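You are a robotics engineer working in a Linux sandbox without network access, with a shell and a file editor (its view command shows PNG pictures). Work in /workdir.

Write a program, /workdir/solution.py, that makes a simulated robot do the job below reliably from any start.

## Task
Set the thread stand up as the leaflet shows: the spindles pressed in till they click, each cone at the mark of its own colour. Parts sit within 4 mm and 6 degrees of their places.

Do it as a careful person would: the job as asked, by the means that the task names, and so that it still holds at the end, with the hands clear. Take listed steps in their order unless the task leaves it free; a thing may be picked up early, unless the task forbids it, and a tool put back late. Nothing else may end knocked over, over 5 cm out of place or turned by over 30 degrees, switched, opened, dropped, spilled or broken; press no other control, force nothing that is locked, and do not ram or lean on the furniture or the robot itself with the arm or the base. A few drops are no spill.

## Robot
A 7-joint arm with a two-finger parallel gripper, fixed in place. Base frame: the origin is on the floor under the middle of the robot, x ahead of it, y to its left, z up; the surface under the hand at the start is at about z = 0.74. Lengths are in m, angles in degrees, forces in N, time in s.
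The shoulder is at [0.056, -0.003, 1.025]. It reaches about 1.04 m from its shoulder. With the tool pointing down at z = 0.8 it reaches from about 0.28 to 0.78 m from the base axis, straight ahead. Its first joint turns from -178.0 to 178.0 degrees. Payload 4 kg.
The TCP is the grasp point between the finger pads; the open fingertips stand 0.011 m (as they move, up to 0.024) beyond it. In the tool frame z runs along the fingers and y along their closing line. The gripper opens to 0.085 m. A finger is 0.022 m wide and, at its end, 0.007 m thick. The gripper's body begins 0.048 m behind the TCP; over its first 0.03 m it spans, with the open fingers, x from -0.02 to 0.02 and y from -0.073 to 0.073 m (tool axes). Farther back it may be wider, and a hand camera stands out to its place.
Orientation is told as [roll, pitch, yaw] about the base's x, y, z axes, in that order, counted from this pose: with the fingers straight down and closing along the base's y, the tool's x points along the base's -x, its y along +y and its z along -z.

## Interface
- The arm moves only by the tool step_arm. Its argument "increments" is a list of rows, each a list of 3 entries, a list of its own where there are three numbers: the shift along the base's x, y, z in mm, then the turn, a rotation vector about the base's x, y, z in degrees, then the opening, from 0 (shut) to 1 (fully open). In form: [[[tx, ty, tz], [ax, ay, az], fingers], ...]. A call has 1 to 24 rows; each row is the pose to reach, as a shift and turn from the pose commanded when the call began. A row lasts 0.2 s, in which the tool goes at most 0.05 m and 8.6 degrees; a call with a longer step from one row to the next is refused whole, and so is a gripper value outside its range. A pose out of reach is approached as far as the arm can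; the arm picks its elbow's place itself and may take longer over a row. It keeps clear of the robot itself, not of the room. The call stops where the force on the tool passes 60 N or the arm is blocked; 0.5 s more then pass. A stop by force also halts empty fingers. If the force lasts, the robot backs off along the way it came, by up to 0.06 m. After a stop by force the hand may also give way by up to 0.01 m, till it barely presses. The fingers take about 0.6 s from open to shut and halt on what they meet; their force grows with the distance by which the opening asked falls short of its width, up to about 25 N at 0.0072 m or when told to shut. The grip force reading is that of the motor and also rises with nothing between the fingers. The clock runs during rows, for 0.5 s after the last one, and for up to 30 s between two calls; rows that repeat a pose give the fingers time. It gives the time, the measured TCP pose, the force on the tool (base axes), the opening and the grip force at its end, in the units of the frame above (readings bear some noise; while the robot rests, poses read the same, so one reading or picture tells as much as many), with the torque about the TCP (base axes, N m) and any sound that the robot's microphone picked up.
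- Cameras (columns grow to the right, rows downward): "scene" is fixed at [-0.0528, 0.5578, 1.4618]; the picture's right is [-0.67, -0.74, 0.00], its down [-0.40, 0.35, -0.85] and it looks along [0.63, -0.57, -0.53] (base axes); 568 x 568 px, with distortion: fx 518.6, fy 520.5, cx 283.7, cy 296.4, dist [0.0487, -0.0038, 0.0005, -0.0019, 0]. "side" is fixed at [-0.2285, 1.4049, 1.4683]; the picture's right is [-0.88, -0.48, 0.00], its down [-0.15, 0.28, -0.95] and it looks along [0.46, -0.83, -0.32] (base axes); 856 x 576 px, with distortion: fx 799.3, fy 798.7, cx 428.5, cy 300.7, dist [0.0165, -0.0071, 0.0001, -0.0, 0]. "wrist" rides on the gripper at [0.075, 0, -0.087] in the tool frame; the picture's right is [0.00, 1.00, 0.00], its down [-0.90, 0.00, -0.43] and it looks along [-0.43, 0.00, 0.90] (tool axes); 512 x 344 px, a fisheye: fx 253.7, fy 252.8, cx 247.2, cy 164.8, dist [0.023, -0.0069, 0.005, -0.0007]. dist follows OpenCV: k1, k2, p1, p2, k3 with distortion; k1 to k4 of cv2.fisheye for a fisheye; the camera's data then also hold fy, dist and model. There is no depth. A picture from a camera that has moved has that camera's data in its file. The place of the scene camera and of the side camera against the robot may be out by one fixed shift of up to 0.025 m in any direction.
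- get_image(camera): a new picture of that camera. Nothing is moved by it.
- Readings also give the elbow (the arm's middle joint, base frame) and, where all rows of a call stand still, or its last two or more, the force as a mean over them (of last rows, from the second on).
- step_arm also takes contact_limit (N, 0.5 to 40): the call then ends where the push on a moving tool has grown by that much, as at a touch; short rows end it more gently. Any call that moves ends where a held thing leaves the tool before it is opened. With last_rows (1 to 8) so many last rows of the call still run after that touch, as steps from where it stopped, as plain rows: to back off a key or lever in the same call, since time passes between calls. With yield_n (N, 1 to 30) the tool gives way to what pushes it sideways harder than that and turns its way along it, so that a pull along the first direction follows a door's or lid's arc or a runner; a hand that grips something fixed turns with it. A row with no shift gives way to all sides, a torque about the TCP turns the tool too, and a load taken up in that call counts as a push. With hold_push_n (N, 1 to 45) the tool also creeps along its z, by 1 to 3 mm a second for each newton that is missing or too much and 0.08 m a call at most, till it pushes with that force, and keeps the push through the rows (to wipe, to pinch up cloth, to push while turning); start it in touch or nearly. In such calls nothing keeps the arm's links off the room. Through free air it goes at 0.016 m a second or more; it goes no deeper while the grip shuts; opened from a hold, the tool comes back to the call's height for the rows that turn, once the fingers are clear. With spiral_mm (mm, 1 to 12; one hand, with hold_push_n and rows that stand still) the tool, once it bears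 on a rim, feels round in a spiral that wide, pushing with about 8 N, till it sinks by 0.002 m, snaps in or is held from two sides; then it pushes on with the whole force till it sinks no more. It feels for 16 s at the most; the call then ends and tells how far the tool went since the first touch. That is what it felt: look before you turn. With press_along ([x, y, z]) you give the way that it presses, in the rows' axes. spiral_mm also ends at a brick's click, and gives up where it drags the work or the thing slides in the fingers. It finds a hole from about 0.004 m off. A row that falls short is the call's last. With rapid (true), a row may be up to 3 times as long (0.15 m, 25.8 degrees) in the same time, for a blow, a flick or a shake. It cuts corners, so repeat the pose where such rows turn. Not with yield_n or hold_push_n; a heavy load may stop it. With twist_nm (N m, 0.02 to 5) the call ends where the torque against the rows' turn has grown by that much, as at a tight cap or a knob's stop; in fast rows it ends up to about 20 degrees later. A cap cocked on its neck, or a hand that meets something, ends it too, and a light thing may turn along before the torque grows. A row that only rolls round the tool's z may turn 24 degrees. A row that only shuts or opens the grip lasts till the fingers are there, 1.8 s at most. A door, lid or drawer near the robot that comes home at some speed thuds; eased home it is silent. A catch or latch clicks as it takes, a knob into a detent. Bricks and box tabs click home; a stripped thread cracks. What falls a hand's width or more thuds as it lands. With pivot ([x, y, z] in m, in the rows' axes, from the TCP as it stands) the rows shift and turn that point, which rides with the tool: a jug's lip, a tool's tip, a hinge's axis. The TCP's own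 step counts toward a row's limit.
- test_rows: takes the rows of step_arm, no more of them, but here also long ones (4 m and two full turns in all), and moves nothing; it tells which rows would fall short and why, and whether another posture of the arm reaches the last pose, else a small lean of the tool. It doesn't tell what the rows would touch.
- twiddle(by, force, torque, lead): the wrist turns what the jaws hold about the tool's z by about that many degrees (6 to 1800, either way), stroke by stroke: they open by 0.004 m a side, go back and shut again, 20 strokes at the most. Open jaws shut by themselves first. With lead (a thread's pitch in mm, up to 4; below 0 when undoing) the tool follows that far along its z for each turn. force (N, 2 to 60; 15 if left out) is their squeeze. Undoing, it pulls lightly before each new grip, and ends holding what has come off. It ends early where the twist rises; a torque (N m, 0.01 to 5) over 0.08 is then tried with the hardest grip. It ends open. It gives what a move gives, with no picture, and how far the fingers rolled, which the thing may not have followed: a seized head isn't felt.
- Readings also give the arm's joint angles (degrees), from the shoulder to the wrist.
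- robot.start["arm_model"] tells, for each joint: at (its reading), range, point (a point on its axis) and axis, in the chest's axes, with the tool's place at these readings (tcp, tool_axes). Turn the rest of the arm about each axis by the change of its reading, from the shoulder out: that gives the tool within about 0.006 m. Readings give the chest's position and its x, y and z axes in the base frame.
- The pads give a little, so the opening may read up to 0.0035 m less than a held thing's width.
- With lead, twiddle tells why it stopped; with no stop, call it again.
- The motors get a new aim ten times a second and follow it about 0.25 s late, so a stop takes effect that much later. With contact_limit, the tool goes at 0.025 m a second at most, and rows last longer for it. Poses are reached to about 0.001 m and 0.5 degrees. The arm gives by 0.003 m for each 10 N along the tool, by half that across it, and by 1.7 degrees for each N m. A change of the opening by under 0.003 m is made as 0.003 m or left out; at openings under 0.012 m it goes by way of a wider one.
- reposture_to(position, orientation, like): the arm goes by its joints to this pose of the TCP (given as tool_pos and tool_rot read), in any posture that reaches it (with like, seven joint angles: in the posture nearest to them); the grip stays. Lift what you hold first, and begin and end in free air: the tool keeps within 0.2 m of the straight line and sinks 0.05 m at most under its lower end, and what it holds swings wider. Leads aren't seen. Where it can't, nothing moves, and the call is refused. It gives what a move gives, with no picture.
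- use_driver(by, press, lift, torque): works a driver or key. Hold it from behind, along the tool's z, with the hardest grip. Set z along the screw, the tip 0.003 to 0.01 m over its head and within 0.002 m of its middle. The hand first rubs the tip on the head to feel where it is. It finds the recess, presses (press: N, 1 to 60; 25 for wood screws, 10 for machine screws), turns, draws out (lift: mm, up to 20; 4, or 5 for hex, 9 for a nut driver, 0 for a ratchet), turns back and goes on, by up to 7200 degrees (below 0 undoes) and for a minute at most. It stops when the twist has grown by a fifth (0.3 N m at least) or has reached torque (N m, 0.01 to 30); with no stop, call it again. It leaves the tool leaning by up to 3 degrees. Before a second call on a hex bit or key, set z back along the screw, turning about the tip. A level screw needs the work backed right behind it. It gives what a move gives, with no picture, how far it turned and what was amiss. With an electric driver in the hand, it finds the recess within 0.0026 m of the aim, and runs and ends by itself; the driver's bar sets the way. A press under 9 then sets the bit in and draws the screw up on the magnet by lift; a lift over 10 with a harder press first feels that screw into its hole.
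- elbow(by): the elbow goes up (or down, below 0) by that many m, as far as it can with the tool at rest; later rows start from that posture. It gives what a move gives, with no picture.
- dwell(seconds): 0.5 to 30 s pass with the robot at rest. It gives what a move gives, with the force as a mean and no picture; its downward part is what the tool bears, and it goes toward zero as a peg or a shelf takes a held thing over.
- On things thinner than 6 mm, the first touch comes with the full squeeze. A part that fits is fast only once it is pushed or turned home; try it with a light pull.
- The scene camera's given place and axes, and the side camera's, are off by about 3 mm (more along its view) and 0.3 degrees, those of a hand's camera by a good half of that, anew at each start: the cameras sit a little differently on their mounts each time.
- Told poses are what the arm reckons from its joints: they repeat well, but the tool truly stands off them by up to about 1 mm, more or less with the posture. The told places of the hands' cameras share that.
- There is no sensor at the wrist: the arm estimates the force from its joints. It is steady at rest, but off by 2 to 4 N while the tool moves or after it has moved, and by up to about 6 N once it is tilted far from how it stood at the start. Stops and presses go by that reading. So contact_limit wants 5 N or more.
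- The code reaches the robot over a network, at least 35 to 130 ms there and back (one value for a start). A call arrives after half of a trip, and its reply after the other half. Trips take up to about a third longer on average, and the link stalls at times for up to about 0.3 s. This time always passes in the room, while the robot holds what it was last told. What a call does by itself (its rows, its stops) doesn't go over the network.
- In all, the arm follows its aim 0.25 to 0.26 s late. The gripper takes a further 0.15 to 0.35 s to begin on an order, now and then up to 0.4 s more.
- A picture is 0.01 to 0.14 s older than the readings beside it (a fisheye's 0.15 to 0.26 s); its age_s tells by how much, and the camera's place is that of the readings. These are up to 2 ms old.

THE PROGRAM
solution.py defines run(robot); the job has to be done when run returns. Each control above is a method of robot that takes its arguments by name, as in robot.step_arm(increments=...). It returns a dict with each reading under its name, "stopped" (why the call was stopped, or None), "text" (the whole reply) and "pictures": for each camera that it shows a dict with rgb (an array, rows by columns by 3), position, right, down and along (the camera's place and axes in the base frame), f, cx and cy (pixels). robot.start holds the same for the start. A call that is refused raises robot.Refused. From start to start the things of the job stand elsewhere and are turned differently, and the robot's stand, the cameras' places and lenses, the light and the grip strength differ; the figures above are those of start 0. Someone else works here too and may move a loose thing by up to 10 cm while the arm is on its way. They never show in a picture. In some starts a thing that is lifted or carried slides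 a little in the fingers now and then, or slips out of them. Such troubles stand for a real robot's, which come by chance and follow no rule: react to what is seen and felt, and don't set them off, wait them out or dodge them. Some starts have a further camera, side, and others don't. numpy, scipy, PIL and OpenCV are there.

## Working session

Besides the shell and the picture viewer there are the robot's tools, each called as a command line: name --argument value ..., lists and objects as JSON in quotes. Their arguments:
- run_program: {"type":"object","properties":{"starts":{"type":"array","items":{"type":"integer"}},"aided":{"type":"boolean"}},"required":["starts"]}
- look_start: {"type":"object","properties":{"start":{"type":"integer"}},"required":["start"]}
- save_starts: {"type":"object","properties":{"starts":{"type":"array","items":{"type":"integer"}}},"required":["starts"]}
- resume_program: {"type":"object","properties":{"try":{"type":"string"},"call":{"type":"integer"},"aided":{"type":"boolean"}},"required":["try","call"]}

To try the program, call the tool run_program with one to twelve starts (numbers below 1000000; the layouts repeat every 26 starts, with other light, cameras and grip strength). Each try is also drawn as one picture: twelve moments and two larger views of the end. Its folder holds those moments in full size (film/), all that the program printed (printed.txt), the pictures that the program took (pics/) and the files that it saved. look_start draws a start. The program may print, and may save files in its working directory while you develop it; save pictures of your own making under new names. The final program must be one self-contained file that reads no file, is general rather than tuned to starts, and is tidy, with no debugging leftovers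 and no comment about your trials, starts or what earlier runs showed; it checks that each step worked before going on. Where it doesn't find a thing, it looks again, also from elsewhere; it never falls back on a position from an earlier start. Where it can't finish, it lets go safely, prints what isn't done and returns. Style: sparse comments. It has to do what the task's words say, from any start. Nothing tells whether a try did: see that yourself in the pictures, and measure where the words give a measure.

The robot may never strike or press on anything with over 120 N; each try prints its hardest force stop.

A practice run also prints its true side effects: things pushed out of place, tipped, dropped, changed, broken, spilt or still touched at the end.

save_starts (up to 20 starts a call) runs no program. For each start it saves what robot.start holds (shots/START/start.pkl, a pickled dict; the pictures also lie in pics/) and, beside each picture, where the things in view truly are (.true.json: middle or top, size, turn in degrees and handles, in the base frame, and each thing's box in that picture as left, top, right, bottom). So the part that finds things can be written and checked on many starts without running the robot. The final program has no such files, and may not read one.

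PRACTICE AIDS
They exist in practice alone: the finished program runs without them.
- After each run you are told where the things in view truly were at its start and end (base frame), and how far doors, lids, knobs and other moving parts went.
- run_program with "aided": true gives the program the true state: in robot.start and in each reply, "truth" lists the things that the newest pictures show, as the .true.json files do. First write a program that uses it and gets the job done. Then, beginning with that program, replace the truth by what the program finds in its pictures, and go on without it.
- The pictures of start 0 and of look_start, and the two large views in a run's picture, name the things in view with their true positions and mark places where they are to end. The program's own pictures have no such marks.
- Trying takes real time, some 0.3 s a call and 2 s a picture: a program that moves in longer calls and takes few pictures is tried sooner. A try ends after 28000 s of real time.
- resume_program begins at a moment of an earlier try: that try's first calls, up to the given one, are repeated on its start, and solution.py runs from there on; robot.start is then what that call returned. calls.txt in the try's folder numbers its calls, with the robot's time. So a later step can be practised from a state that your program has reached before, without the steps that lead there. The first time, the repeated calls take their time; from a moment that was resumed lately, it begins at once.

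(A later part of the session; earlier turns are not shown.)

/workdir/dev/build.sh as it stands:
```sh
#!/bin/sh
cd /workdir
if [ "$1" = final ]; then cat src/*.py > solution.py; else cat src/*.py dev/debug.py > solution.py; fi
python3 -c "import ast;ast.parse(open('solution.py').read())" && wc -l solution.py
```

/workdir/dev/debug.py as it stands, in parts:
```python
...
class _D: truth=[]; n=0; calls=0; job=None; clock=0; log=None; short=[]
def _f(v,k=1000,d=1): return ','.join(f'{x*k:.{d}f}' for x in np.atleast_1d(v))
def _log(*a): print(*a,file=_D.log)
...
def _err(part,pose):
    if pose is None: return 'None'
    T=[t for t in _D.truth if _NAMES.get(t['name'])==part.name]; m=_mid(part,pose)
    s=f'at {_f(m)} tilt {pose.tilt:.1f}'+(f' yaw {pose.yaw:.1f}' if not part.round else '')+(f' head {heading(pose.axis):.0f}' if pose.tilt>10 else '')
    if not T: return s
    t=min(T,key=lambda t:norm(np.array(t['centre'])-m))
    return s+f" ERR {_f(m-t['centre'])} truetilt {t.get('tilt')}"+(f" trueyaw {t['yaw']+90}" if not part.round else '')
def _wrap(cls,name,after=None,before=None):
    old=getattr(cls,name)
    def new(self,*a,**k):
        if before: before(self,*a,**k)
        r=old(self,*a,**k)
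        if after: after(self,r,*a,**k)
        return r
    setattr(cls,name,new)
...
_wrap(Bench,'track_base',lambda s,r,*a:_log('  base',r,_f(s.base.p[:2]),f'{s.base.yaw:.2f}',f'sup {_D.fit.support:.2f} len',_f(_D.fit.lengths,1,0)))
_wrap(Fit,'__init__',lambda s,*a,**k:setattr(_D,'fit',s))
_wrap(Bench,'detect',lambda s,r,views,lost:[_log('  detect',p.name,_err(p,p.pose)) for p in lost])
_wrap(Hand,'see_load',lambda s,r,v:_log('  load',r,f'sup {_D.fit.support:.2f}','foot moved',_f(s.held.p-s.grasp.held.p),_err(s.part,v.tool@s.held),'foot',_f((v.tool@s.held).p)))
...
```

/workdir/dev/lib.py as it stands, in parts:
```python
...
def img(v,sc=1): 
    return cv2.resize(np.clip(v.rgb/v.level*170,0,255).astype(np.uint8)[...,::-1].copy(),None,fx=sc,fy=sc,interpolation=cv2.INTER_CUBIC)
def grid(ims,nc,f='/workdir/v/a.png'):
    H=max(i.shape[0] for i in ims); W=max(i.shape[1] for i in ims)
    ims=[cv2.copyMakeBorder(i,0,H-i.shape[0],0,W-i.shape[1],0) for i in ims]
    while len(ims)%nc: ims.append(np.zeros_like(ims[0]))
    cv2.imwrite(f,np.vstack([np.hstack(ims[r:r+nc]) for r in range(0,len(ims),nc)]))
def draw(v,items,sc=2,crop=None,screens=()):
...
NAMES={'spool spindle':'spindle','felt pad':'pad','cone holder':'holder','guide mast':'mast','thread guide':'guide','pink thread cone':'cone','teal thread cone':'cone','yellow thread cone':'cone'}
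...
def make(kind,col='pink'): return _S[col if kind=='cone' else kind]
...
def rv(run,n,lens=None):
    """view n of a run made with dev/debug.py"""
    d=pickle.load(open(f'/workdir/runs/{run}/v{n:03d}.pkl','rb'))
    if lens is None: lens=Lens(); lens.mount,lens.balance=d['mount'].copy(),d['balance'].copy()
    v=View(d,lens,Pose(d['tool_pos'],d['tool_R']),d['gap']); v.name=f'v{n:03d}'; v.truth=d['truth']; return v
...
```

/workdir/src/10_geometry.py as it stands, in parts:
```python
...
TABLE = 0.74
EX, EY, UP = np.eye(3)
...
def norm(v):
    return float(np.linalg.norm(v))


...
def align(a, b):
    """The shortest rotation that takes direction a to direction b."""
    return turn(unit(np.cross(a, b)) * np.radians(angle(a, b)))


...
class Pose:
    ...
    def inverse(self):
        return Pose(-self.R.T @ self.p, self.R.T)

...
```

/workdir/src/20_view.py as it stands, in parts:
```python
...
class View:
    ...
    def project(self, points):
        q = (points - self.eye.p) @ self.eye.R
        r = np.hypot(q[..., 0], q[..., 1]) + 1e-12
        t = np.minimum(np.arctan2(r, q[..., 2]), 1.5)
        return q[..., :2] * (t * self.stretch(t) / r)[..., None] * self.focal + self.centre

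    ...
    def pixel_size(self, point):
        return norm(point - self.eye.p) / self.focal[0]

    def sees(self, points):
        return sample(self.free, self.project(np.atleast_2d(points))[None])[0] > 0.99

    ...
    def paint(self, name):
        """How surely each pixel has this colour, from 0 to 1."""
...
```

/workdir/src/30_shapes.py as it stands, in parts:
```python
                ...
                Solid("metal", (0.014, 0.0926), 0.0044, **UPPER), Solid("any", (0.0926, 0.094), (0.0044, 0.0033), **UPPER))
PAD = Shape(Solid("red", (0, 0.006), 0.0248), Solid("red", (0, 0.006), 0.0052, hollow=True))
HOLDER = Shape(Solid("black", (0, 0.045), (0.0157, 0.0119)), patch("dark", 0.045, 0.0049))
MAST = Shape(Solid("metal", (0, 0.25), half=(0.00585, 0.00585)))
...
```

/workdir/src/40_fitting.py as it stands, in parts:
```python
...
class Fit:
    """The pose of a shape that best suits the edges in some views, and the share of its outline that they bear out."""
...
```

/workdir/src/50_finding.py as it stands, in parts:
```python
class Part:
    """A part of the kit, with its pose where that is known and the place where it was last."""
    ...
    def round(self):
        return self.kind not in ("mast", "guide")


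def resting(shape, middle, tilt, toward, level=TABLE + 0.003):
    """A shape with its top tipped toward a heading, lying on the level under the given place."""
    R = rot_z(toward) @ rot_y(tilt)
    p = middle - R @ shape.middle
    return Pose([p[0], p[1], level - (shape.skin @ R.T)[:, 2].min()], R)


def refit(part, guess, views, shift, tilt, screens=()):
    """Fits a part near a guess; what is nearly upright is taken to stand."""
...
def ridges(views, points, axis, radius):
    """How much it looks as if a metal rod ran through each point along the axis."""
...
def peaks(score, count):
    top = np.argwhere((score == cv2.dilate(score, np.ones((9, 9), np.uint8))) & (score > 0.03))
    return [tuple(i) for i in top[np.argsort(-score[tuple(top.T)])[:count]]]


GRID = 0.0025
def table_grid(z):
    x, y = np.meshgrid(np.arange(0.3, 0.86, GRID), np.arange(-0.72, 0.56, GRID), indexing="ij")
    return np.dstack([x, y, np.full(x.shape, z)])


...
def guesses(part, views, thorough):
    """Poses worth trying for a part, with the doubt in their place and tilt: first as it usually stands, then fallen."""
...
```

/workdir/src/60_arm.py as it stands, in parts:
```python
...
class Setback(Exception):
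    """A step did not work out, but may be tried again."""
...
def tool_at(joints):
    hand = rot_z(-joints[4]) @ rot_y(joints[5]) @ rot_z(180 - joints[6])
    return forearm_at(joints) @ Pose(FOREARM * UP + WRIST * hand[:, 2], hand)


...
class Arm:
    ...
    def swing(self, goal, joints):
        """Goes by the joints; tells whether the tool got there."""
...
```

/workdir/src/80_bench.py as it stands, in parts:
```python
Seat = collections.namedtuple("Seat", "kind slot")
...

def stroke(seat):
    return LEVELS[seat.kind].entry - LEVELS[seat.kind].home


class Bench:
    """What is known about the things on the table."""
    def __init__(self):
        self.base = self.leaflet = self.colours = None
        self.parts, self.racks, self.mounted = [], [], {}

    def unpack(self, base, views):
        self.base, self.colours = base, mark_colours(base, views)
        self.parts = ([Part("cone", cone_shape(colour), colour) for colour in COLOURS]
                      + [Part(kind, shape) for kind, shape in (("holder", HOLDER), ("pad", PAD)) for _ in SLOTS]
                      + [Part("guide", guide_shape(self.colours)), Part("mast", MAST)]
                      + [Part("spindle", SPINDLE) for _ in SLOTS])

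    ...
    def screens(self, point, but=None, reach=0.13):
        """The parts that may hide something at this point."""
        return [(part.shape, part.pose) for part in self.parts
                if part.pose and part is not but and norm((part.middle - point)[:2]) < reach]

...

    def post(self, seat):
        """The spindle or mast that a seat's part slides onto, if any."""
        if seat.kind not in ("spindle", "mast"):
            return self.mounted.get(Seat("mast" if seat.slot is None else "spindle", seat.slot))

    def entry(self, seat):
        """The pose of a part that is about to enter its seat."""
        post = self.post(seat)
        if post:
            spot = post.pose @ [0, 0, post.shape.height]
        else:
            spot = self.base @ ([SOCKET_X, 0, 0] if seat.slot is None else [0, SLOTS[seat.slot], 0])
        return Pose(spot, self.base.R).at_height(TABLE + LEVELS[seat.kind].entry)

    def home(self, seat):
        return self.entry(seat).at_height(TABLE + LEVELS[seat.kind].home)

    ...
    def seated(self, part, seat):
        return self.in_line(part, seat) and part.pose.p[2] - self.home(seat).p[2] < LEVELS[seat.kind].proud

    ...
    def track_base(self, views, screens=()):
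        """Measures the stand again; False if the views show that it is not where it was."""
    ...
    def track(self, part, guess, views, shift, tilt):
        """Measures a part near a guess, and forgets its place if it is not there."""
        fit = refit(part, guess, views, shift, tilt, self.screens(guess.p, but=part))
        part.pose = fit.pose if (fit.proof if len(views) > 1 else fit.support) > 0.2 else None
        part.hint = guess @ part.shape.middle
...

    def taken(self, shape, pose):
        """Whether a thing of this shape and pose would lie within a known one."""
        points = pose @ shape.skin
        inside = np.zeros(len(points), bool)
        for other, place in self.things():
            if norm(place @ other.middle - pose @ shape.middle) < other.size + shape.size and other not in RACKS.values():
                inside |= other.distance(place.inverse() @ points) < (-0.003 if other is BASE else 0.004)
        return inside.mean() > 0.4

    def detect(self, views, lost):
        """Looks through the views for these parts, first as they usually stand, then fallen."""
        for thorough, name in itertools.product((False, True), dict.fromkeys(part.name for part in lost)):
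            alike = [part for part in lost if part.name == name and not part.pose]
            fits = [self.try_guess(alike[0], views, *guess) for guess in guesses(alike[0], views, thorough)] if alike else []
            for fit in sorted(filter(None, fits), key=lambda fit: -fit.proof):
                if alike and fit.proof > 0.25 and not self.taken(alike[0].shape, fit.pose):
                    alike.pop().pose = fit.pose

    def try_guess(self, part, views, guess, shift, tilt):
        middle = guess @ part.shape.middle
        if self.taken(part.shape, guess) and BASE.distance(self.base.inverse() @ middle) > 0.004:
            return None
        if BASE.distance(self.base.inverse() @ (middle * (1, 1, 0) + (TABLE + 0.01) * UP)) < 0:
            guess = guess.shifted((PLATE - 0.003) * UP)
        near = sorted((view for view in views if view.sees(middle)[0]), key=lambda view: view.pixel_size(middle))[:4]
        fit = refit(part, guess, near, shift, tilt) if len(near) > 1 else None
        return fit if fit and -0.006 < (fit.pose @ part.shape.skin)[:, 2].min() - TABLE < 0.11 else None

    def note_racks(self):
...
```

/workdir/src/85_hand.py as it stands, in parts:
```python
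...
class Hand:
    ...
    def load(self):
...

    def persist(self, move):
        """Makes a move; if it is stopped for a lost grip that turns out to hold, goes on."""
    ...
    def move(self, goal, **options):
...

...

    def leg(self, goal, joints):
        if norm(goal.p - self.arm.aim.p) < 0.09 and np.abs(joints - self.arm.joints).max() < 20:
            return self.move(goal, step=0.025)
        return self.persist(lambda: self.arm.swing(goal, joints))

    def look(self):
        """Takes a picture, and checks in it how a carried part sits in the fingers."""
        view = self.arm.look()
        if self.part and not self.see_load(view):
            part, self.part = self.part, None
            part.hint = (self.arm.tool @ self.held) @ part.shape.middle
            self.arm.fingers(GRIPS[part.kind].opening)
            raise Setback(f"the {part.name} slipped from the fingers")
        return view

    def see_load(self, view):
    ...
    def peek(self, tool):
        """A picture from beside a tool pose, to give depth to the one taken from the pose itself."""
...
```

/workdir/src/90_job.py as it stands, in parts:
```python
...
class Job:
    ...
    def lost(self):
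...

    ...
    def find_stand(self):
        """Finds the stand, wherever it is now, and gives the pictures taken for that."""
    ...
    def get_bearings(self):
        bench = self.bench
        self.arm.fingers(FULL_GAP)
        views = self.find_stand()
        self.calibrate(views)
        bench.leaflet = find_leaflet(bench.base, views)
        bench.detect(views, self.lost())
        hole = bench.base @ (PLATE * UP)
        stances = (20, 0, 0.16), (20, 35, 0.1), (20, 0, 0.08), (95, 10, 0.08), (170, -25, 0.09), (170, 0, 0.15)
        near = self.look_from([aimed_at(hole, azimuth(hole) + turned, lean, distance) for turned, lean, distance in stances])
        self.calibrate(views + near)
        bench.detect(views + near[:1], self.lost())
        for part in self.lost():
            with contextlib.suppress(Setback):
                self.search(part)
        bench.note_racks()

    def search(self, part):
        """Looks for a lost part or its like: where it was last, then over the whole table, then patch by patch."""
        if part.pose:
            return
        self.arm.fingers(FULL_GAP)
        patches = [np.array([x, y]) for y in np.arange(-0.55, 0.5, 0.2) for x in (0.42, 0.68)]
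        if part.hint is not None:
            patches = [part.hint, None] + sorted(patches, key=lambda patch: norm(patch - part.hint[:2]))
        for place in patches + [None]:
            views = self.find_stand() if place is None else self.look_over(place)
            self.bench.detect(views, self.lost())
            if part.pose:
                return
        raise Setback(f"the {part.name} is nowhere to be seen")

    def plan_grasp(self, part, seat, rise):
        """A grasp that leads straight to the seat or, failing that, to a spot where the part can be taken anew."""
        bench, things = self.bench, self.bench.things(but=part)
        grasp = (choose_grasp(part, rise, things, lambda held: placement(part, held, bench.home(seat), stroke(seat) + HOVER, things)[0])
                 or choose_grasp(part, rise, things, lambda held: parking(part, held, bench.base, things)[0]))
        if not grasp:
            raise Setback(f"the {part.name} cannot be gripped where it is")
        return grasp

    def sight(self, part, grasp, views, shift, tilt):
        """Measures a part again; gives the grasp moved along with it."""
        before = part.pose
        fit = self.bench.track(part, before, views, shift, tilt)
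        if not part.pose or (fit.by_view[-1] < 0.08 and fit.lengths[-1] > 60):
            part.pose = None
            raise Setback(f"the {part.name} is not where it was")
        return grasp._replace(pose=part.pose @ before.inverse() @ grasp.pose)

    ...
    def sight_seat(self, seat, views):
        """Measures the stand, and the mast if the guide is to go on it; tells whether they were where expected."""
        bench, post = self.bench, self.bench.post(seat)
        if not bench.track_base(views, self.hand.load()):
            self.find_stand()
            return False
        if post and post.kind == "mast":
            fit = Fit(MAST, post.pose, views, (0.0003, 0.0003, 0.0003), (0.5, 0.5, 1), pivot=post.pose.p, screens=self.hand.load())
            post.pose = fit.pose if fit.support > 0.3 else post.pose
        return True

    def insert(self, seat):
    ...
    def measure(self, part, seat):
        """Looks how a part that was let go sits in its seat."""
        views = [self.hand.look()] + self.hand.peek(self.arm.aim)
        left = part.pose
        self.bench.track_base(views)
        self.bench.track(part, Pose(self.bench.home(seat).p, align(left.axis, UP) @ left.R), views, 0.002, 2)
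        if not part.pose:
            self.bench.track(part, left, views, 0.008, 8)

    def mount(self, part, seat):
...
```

```bash
cd /workdir; python3 - <<'E'
def edit(p,*pairs):
    s=open(p).read()
    for a,b in pairs:
        assert s.count(a)==1,(p,a,s.count(a))
        s=s.replace(a,b)
    open(p,'w').write(s)
edit('src/30_shapes.py',('(0, 0.006), 0.0248)','(0, 0.006), 0.0243)'))
edit('src/85_hand.py',('''    def leg(self, goal, joints):
        if norm(goal.p - self.arm.aim.p) < 0.09 and np.abs(joints - self.arm.joints).max() < 20:
            return self.move(goal, step=0.025)
        return self.persist(lambda: self.arm.swing(goal, joints))
''','''    def leg(self, goal, joints):
        """One stretch of a way, straight in the joints; a long one is taken in halves."""
        arm = self.arm
        span = np.abs(joints - arm.joints).max()
        if span < 20 and norm(goal.p - arm.aim.p) < 0.09:
            return self.move(goal, step=0.025)
        if span < 70 and self.persist(lambda: arm.swing(goal, joints)):
            return True
        if span < 70 and arm.stopped:
            return False
        if span < 12:
            return self.move(goal, step=0.025)
        halfway = (arm.joints + joints) / 2
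        return self.leg(tool_at(halfway), halfway) and self.leg(goal, joints)
'''))
edit('src/80_bench.py',
('self.parts, self.racks, self.mounted = [], [], {}','self.parts, self.racks, self.voids, self.mounted = [], [], [], {}'),
('''    def taken(self, shape, pose):
        """Whether a thing of this shape and pose would lie within a known one."""
        points = pose @ shape.skin
''','''    def true_up(self, seat, post, views, screens):
        """Measures how a spindle or the mast leans in its hole."""
        guess = Pose(self.home(seat).p, post.pose.R)
        fit = Fit(post.shape, guess, views, 0.0003, (0.7, 0.7, 0.01 if post.round else 1), pivot=guess.p, screens=screens)
        if fit.support > 0.25:
            post.pose = fit.pose

    def taken(self, shape, pose):
        """Whether a thing of this shape and pose would lie within a known one or under the leaflet."""
        points = pose @ shape.skin
        behind, along, _ = self.leaflet.inverse() @ (pose @ shape.middle)
        if behind > -0.003 and abs(along) < 0.22:
            return True
'''),
('''    def detect(self, views, lost):
        """Looks through the views for these parts, first as they usually stand, then fallen."""
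        for thorough, name in itertools.product((False, True), dict.fromkeys(part.name for part in lost)):
''','''    def detect(self, views, lost, fallen=True):
        """Looks through the views for these parts, first as they usually stand, then fallen."""
        for thorough, name in itertools.product({False, fallen}, dict.fromkeys(part.name for part in lost)):
'''),
('''                if alike and fit.proof > 0.25 and not self.taken(alike[0].shape, fit.pose):
                    alike.pop().pose = fit.pose
''','''                if alike and self.credible(alike[0], fit, 0.25 if thorough else 0.2):
                    alike.pop().pose = fit.pose

    def credible(self, part, fit, least):
        """Whether a fit shows a real part; where a nearer look has found nothing, it takes more to believe it."""
        middle = fit.pose @ part.shape.middle
        doubts = sum(name == part.name and norm(place - middle) < 0.02 for name, place in self.voids)
        floor = (fit.pose @ part.shape.skin)[:, 2].min() - TABLE
        return fit.proof > least + 0.1 * doubts and -0.006 < floor < 0.11 and not self.taken(part.shape, fit.pose)

    def forget(self, part):
        """Marks a part as having to be looked for, first where it was thought to be."""
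        part.hint, part.pose = part.middle, None
'''),
('''        fit = refit(part, guess, near, shift, tilt) if len(near) > 1 else None
        return fit if fit and -0.006 < (fit.pose @ part.shape.skin)[:, 2].min() - TABLE < 0.11 else None
''','''        return refit(part, guess, near, shift, tilt) if len(near) > 1 else None
'''),
('''    def post(self, seat):
        """The spindle or mast that a seat's part slides onto, if any."""
        if seat.kind not in ("spindle", "mast"):
            return self.mounted.get(Seat("mast" if seat.slot is None else "spindle", seat.slot))

''',''),
('''        post = self.post(seat)
        if post:''','''        post = self.mounted.get(post_seat(seat))
        if post and seat != post_seat(seat):'''),
('''def stroke(seat):''','''def post_seat(seat):
    """The seat of the spindle or mast that stands at this one."""
    return Seat("mast" if seat.slot is None else "spindle", seat.slot)


def stroke(seat):'''),
)
edit('src/90_job.py',
('''        bench.detect(views, self.lost())
        hole''','''        bench.detect(views, self.lost(), fallen=False)
        hole'''),
('''        bench.detect(views + near[:1], self.lost())
''','''        for part in bench.parts:
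            part.pose = None
        bench.detect(views + near[:1], self.lost())
'''),
('''            self.bench.detect(views, self.lost())
            if part.pose:
                return
''','''            self.bench.detect(views, self.lost())
            if part.pose:
                return
            if place is not None and place is part.hint:
                self.bench.voids.append((part.name, place))
'''),
('''        if not grasp:
            raise''','''        if not grasp:
            bench.forget(part)
            raise'''),
('''            part.pose = None
            raise Setback(f"the {part.name} is not where it was")''','''            part.pose = None
            raise Setback(f"the {part.name} is not where it was seen")'''),
('''        bench, post = self.bench, self.bench.post(seat)
        if not bench.track_base(views, self.hand.load()):
            self.find_stand()
            return False
        if post and post.kind == "mast":
            fit = Fit(MAST, post.pose, views, (0.0003, 0.0003, 0.0003), (0.5, 0.5, 1), pivot=post.pose.p, screens=self.hand.load())
            post.pose = fit.pose if fit.support > 0.3 else post.pose
        return True
''','''        bench = self.bench
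        if not bench.track_base(views, self.hand.load()):
            self.find_stand()
            return False
        if seat.kind == "guide":
            bench.true_up(post_seat(seat), bench.mounted[post_seat(seat)], views, self.hand.load())
        return True
'''),
('''        views = [self.hand.look()] + self.hand.peek(self.arm.aim)
        left = part.pose
        self.bench.track_base(views)
        self.bench.track(part, Pose(self.bench.home(seat).p, align(left.axis, UP) @ left.R), views, 0.002, 2)
        if not part.pose:
            self.bench.track(part, left, views, 0.008, 8)
''','''        bench, left = self.bench, part.pose
        views = [self.hand.look()] + self.hand.peek(self.arm.aim)
        bench.track_base(views)
        bench.track(part, Pose(bench.home(seat).p, align(left.axis, UP) @ left.R), views, 0.002, 2)
        if not part.pose:
            bench.track(part, left, views, 0.008, 8)
        if bench.seated(part, seat) and seat.kind not in ("cone", "guide"):
            post = bench.mounted.get(post_seat(seat), part)
            bench.true_up(post_seat(seat), post, views, bench.screens(post.pose.p, but=post))
'''),
)
edit('dev/debug.py',("lambda s,r,views,lost:[","lambda s,r,views,lost,fallen=True:fallen and ["),
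("_wrap(Fit,'__init__'","_wrap(Bench,'true_up',lambda s,r,seat,post,*a:_log('  trueup',f'sup {_D.fit.support:.2f}',_err(post,post.pose),'top',_f(post.pose@(post.shape.height*UP))))\n_wrap(Fit,'__init__'"))
E
cat > dev/edit.py <<'E'
def edit(p,*pairs):
    p='/workdir/'+p; s=open(p).read()
    for a,b in pairs:
        assert s.count(a)==1,(p,a,s.count(a))
        s=s.replace(a,b)
    open(p,'w').write(s)
E
cd dev; cat > t18.py <<'E'
# replay the first detection of a run
from lib import *
def err(p,T):
    if not p.pose: return 'NONE'
    m=p.pose@(np.array([-.0285,0,.012]) if p.kind=='guide' else p.shape.middle)
    c=[t for t in T if NAMES.get(t['name'])==p.kind]
    return f"{min(norm(m-t['centre']) for t in c)*1e3:.0f}" if c else '?'
for run in sys.argv[1:]:
    last=rv(run,13); V=[rv(run,n,last.lens) for n in range(1,8)]; T=[t for v in V for t in v.truth]
    B=Bench(); B.unpack(Pose(*last.shot['base']),V); B.leaflet=Pose(*last.shot['leaflet']); t0=time.time()
    old=B.credible; P={}
    def cred(part,fit,least):
        r=old(part,fit,least)
        if r: P.setdefault(part.kind,[]).append(round(fit.proof,2))
        return r
    B.credible=cred
    B.detect(V,B.parts); print(run,[(p.kind[:2],err(p,T)) for p in B.parts],round(time.time()-t0)); print('   ',{k:[float(x) for x in v] for k,v in P.items()})
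E
python3 t18.py 008_start1 008_start9; cd ..; dev/build.sh
```

```text
008_start1 [('co', '2'), ('co', '1'), ('co', '1'), ('ho', '2'), ('ho', '2'), ('ho', '1'), ('pa', '1'), ('pa', '1'), ('pa', '2'), ('gu', '1'), ('ma', '0'), ('sp', '2'), ('sp', '2'), ('sp', '0')] 13
    {'cone': [0.32, 0.57, 0.46], 'holder': [0.79, 0.72, 0.67], 'pad': [0.57, 0.54, 0.53], 'guide': [0.51], 'mast': [0.44], 'spindle': [0.33, 0.33, 0.33]}
008_start9 [('co', 'NONE'), ('co', '2'), ('co', '2'), ('ho', '4'), ('ho', '2'), ('ho', '1'), ('pa', '2'), ('pa', '3'), ('pa', '1'), ('gu', '1'), ('ma', '1'), ('sp', 'NONE'), ('sp', '1'), ('sp', '1')] 17
    {'cone': [0.41, 0.32], 'holder': [0.79, 0.58, 0.44], 'pad': [0.44, 0.4, 0.37], 'guide': [0.53], 'mast': [0.5], 'spindle': [0.37, 0.31]}
1637 solution.py
```

```bash
cd /workdir/dev; cat > t19.py <<'E'
from lib import *
run='008_start9'
last=rv(run,13); V=[rv(run,n,last.lens) for n in range(1,8)]; ims=[]
for kind,col,g in (('spindle',None,Pose([.542,-.507,.746])),('cone','yellow',resting(make('cone','yellow'),np.array([.764,.274,0]),96,162,.746))):
    P=Part(kind,make(kind,col),col); m=g@P.shape.middle
    near=sorted((v for v in V if v.sees(m)[0]),key=lambda v:v.pixel_size(m))[:4]
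    f=refit(P,g,near,.003,2); print(kind,[v.name for v in near],f.proof,f.by_view,f.lengths,f.pose@P.shape.middle*1e3,f.pose.tilt)
    ims+=[draw(v,[(P.shape,f.pose)],3,(330,330)) for v in near[:3]]
    G=guesses(P,V,kind=='cone'); print(sorted(round(norm(x[0]@P.shape.middle-m)*1e3) for x in G)[:5],len(G))
grid(ims,3)
E
python3 t19.py
```

```text
spindle ['v002', 'v001', 'v003'] 0.2720242336622724 [0.19 0.26 0.4 ] [84.2  81.98 87.08] [ 543.01 -507.65  793.  ] 0.09333591642482678
[70, 142, 154, 203, 240] 24
cone ['v007', 'v005', 'v006', 'v003'] 0.18574242284096143 [0.1  0.2  0.34 0.04] [188.36 208.98 191.4  180.88] [763.5  275.99 767.58] 96.4228365557094
[6, 6, 6, 6, 6] 18
```

View /workdir/v/a.png

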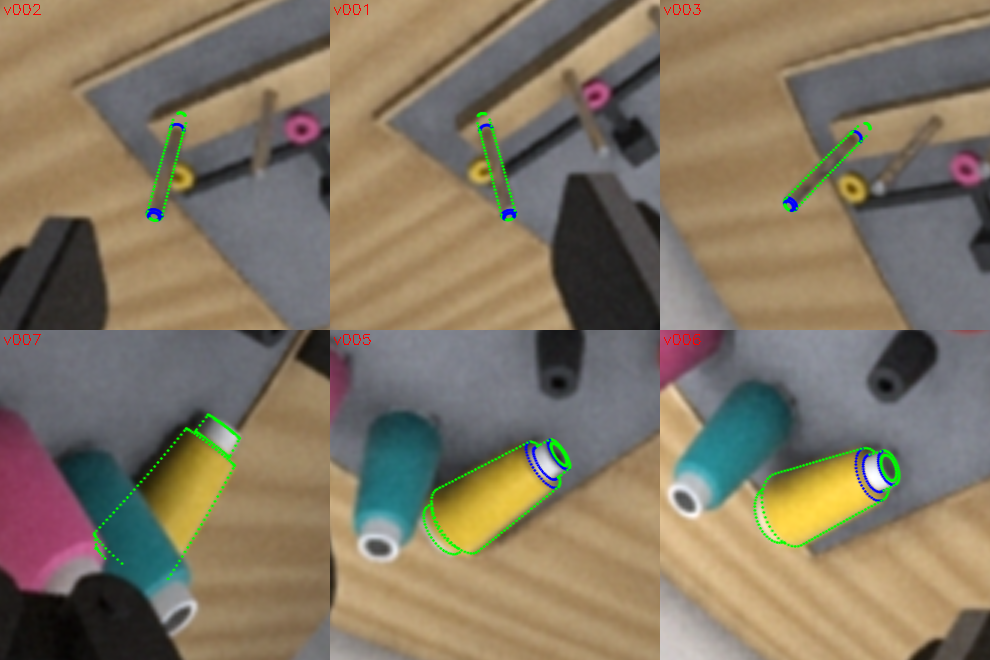

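```bash
cd /workdir/dev; cat > t19.py <<'E'
from lib import *
run='008_start9'
last=rv(run,13); V=[rv(run,n,last.lens) for n in range(1,8)]; ims=[]
print(last.lens.balance)
def crop(a,v,m,w=55):
    c=v.project(m).astype(int); return cv2.resize(np.pad(a,((w,w),(w,w))+((0,0),)*(a.ndim-2))[c[1]:c[1]+2*w,c[0]:c[0]+2*w],None,fx=2.5,fy=2.5,interpolation=cv2.INTER_NEAREST)
g3=lambda a:np.dstack([(a*255).astype(np.uint8)]*3)
for v,m,p in ((V[4],np.array([.764,.274,.769]),'yellow'),(V[1],np.array([.542,-.507,.793]),'metal')):
    ims+=[crop(img(v),v,m),crop(g3(v.paint(p)),v,m),crop(g3(v.hsv[...,1]),v,m),crop(g3(np.clip((v.hsv[...,0]-20)/50,0,1)),v,m)]
    uv=v.project(m).astype(int); print(v.level); print(v.hsv[uv[1],uv[0]-14:uv[0]+15:2].T)
grid(ims,4)
heights=np.linspace(TABLE+.045,TABLE+.089,7); score=np.mean([ridges(V,table_grid(z),UP,.0044) for z in heights],axis=0); G=table_grid(0)
print([(round(float(G[i][0]),3),round(float(G[i][1]),3),round(float(score[i]),2)) for i in peaks(score,24)])
i,j=int((.542-.3)/GRID),int((-.507+.72)/GRID); print(score[i-2:i+3,j-2:j+3].max())
E
python3 t19.py
```

```text
[0.94 0.98 1.09]
0.6437696218490601
[[46.16 46.06 45.19 45.68 46.97 46.67 46.49 47.36 46.43 46.63 46.59 47.26 46.54 46.23 46.67]
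 [ 0.7   0.76  0.76  0.76  0.76  0.76  0.72  0.71  0.71  0.69  0.68  0.68  0.7   0.7   0.69]
 [ 0.39  0.45  0.53  0.6   0.65  0.72  0.78  0.8   0.85  0.87  0.88  0.88  0.88  0.88  0.86]]
0.6496055722236633
[[ 33.69  32.32  33.09  26.69 243.14 227.71  39.12  23.4   34.7   38.92  45.76 211.86 235.64 220.09 231.79]
 [  0.42   0.36   0.27   0.05   0.05   0.06   0.02   0.13   0.18   0.17   0.05   0.05   0.06   0.08   0.08]
 [  0.55   0.51   0.4    0.36   0.37   0.38   0.37   0.36   0.34   0.36   0.37   0.37   0.36   0.36   0.38]]
[(0.7, -0.38, 0.51), (0.86, -0.328, 0.39), (0.86, 0.09, 0.31), (0.835, -0.145, 0.3), (0.775, 0.182, 0.3), (0.783, -0.49, 0.28), (0.743, 0.15, 0.27), (0.543, -0.365, 0.25), (0.818, -0.3, 0.24), (0.85, -0.298, 0.23), (0.508, 0.155, 0.23), (0.75, -0.388, 0.23), (0.543, -0.438, 0.21), (0.53, 0.26, 0.21), (0.848, -0.12, 0.19), (0.518, 0.2, 0.19), (0.815, -0.315, 0.19), (0.858, -0.425, 0.18), (0.79, -0.405, 0.18), (0.793, -0.388, 0.17), (0.513, 0.177, 0.17), (0.5, 0.125, 0.17), (0.84, -0.003, 0.16), (0.515, -0.355, 0.15)]
0.13801937
```

View /workdir/v/a.png

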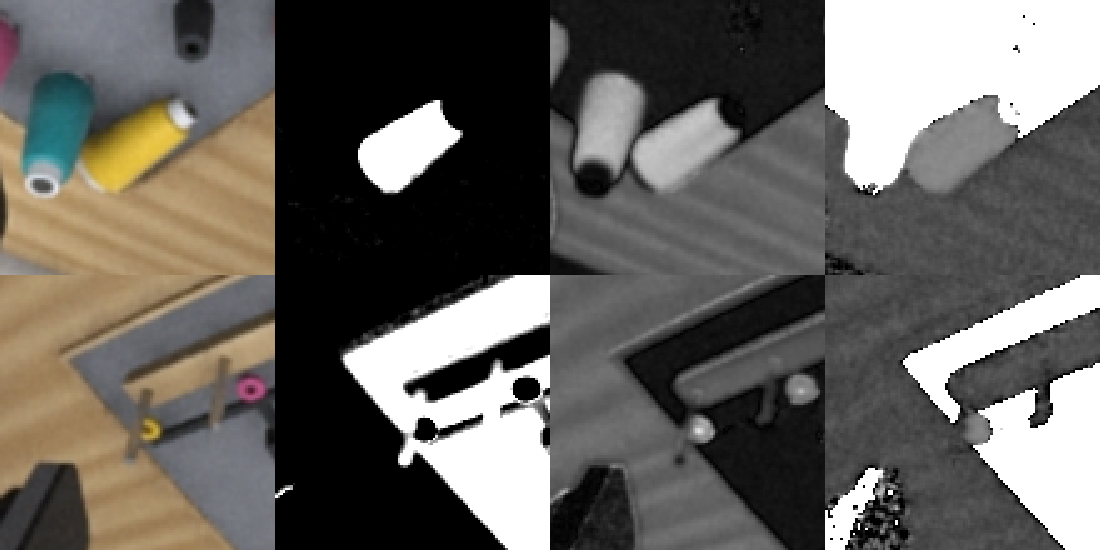

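```bash
cd /workdir && ls && wc -l src/*.py
```

```text
dev
pics
runs
shots
solution.py
src
start0
tab.py
v
  114 src/10_geometry.py
  134 src/20_view.py
  102 src/30_shapes.py
  120 src/40_fitting.py
  170 src/50_finding.py
  111 src/60_arm.py
  129 src/70_planning.py
   63 src/75_choices.py
  150 src/80_bench.py
  152 src/85_hand.py
  323 src/90_job.py
 1568 total
```

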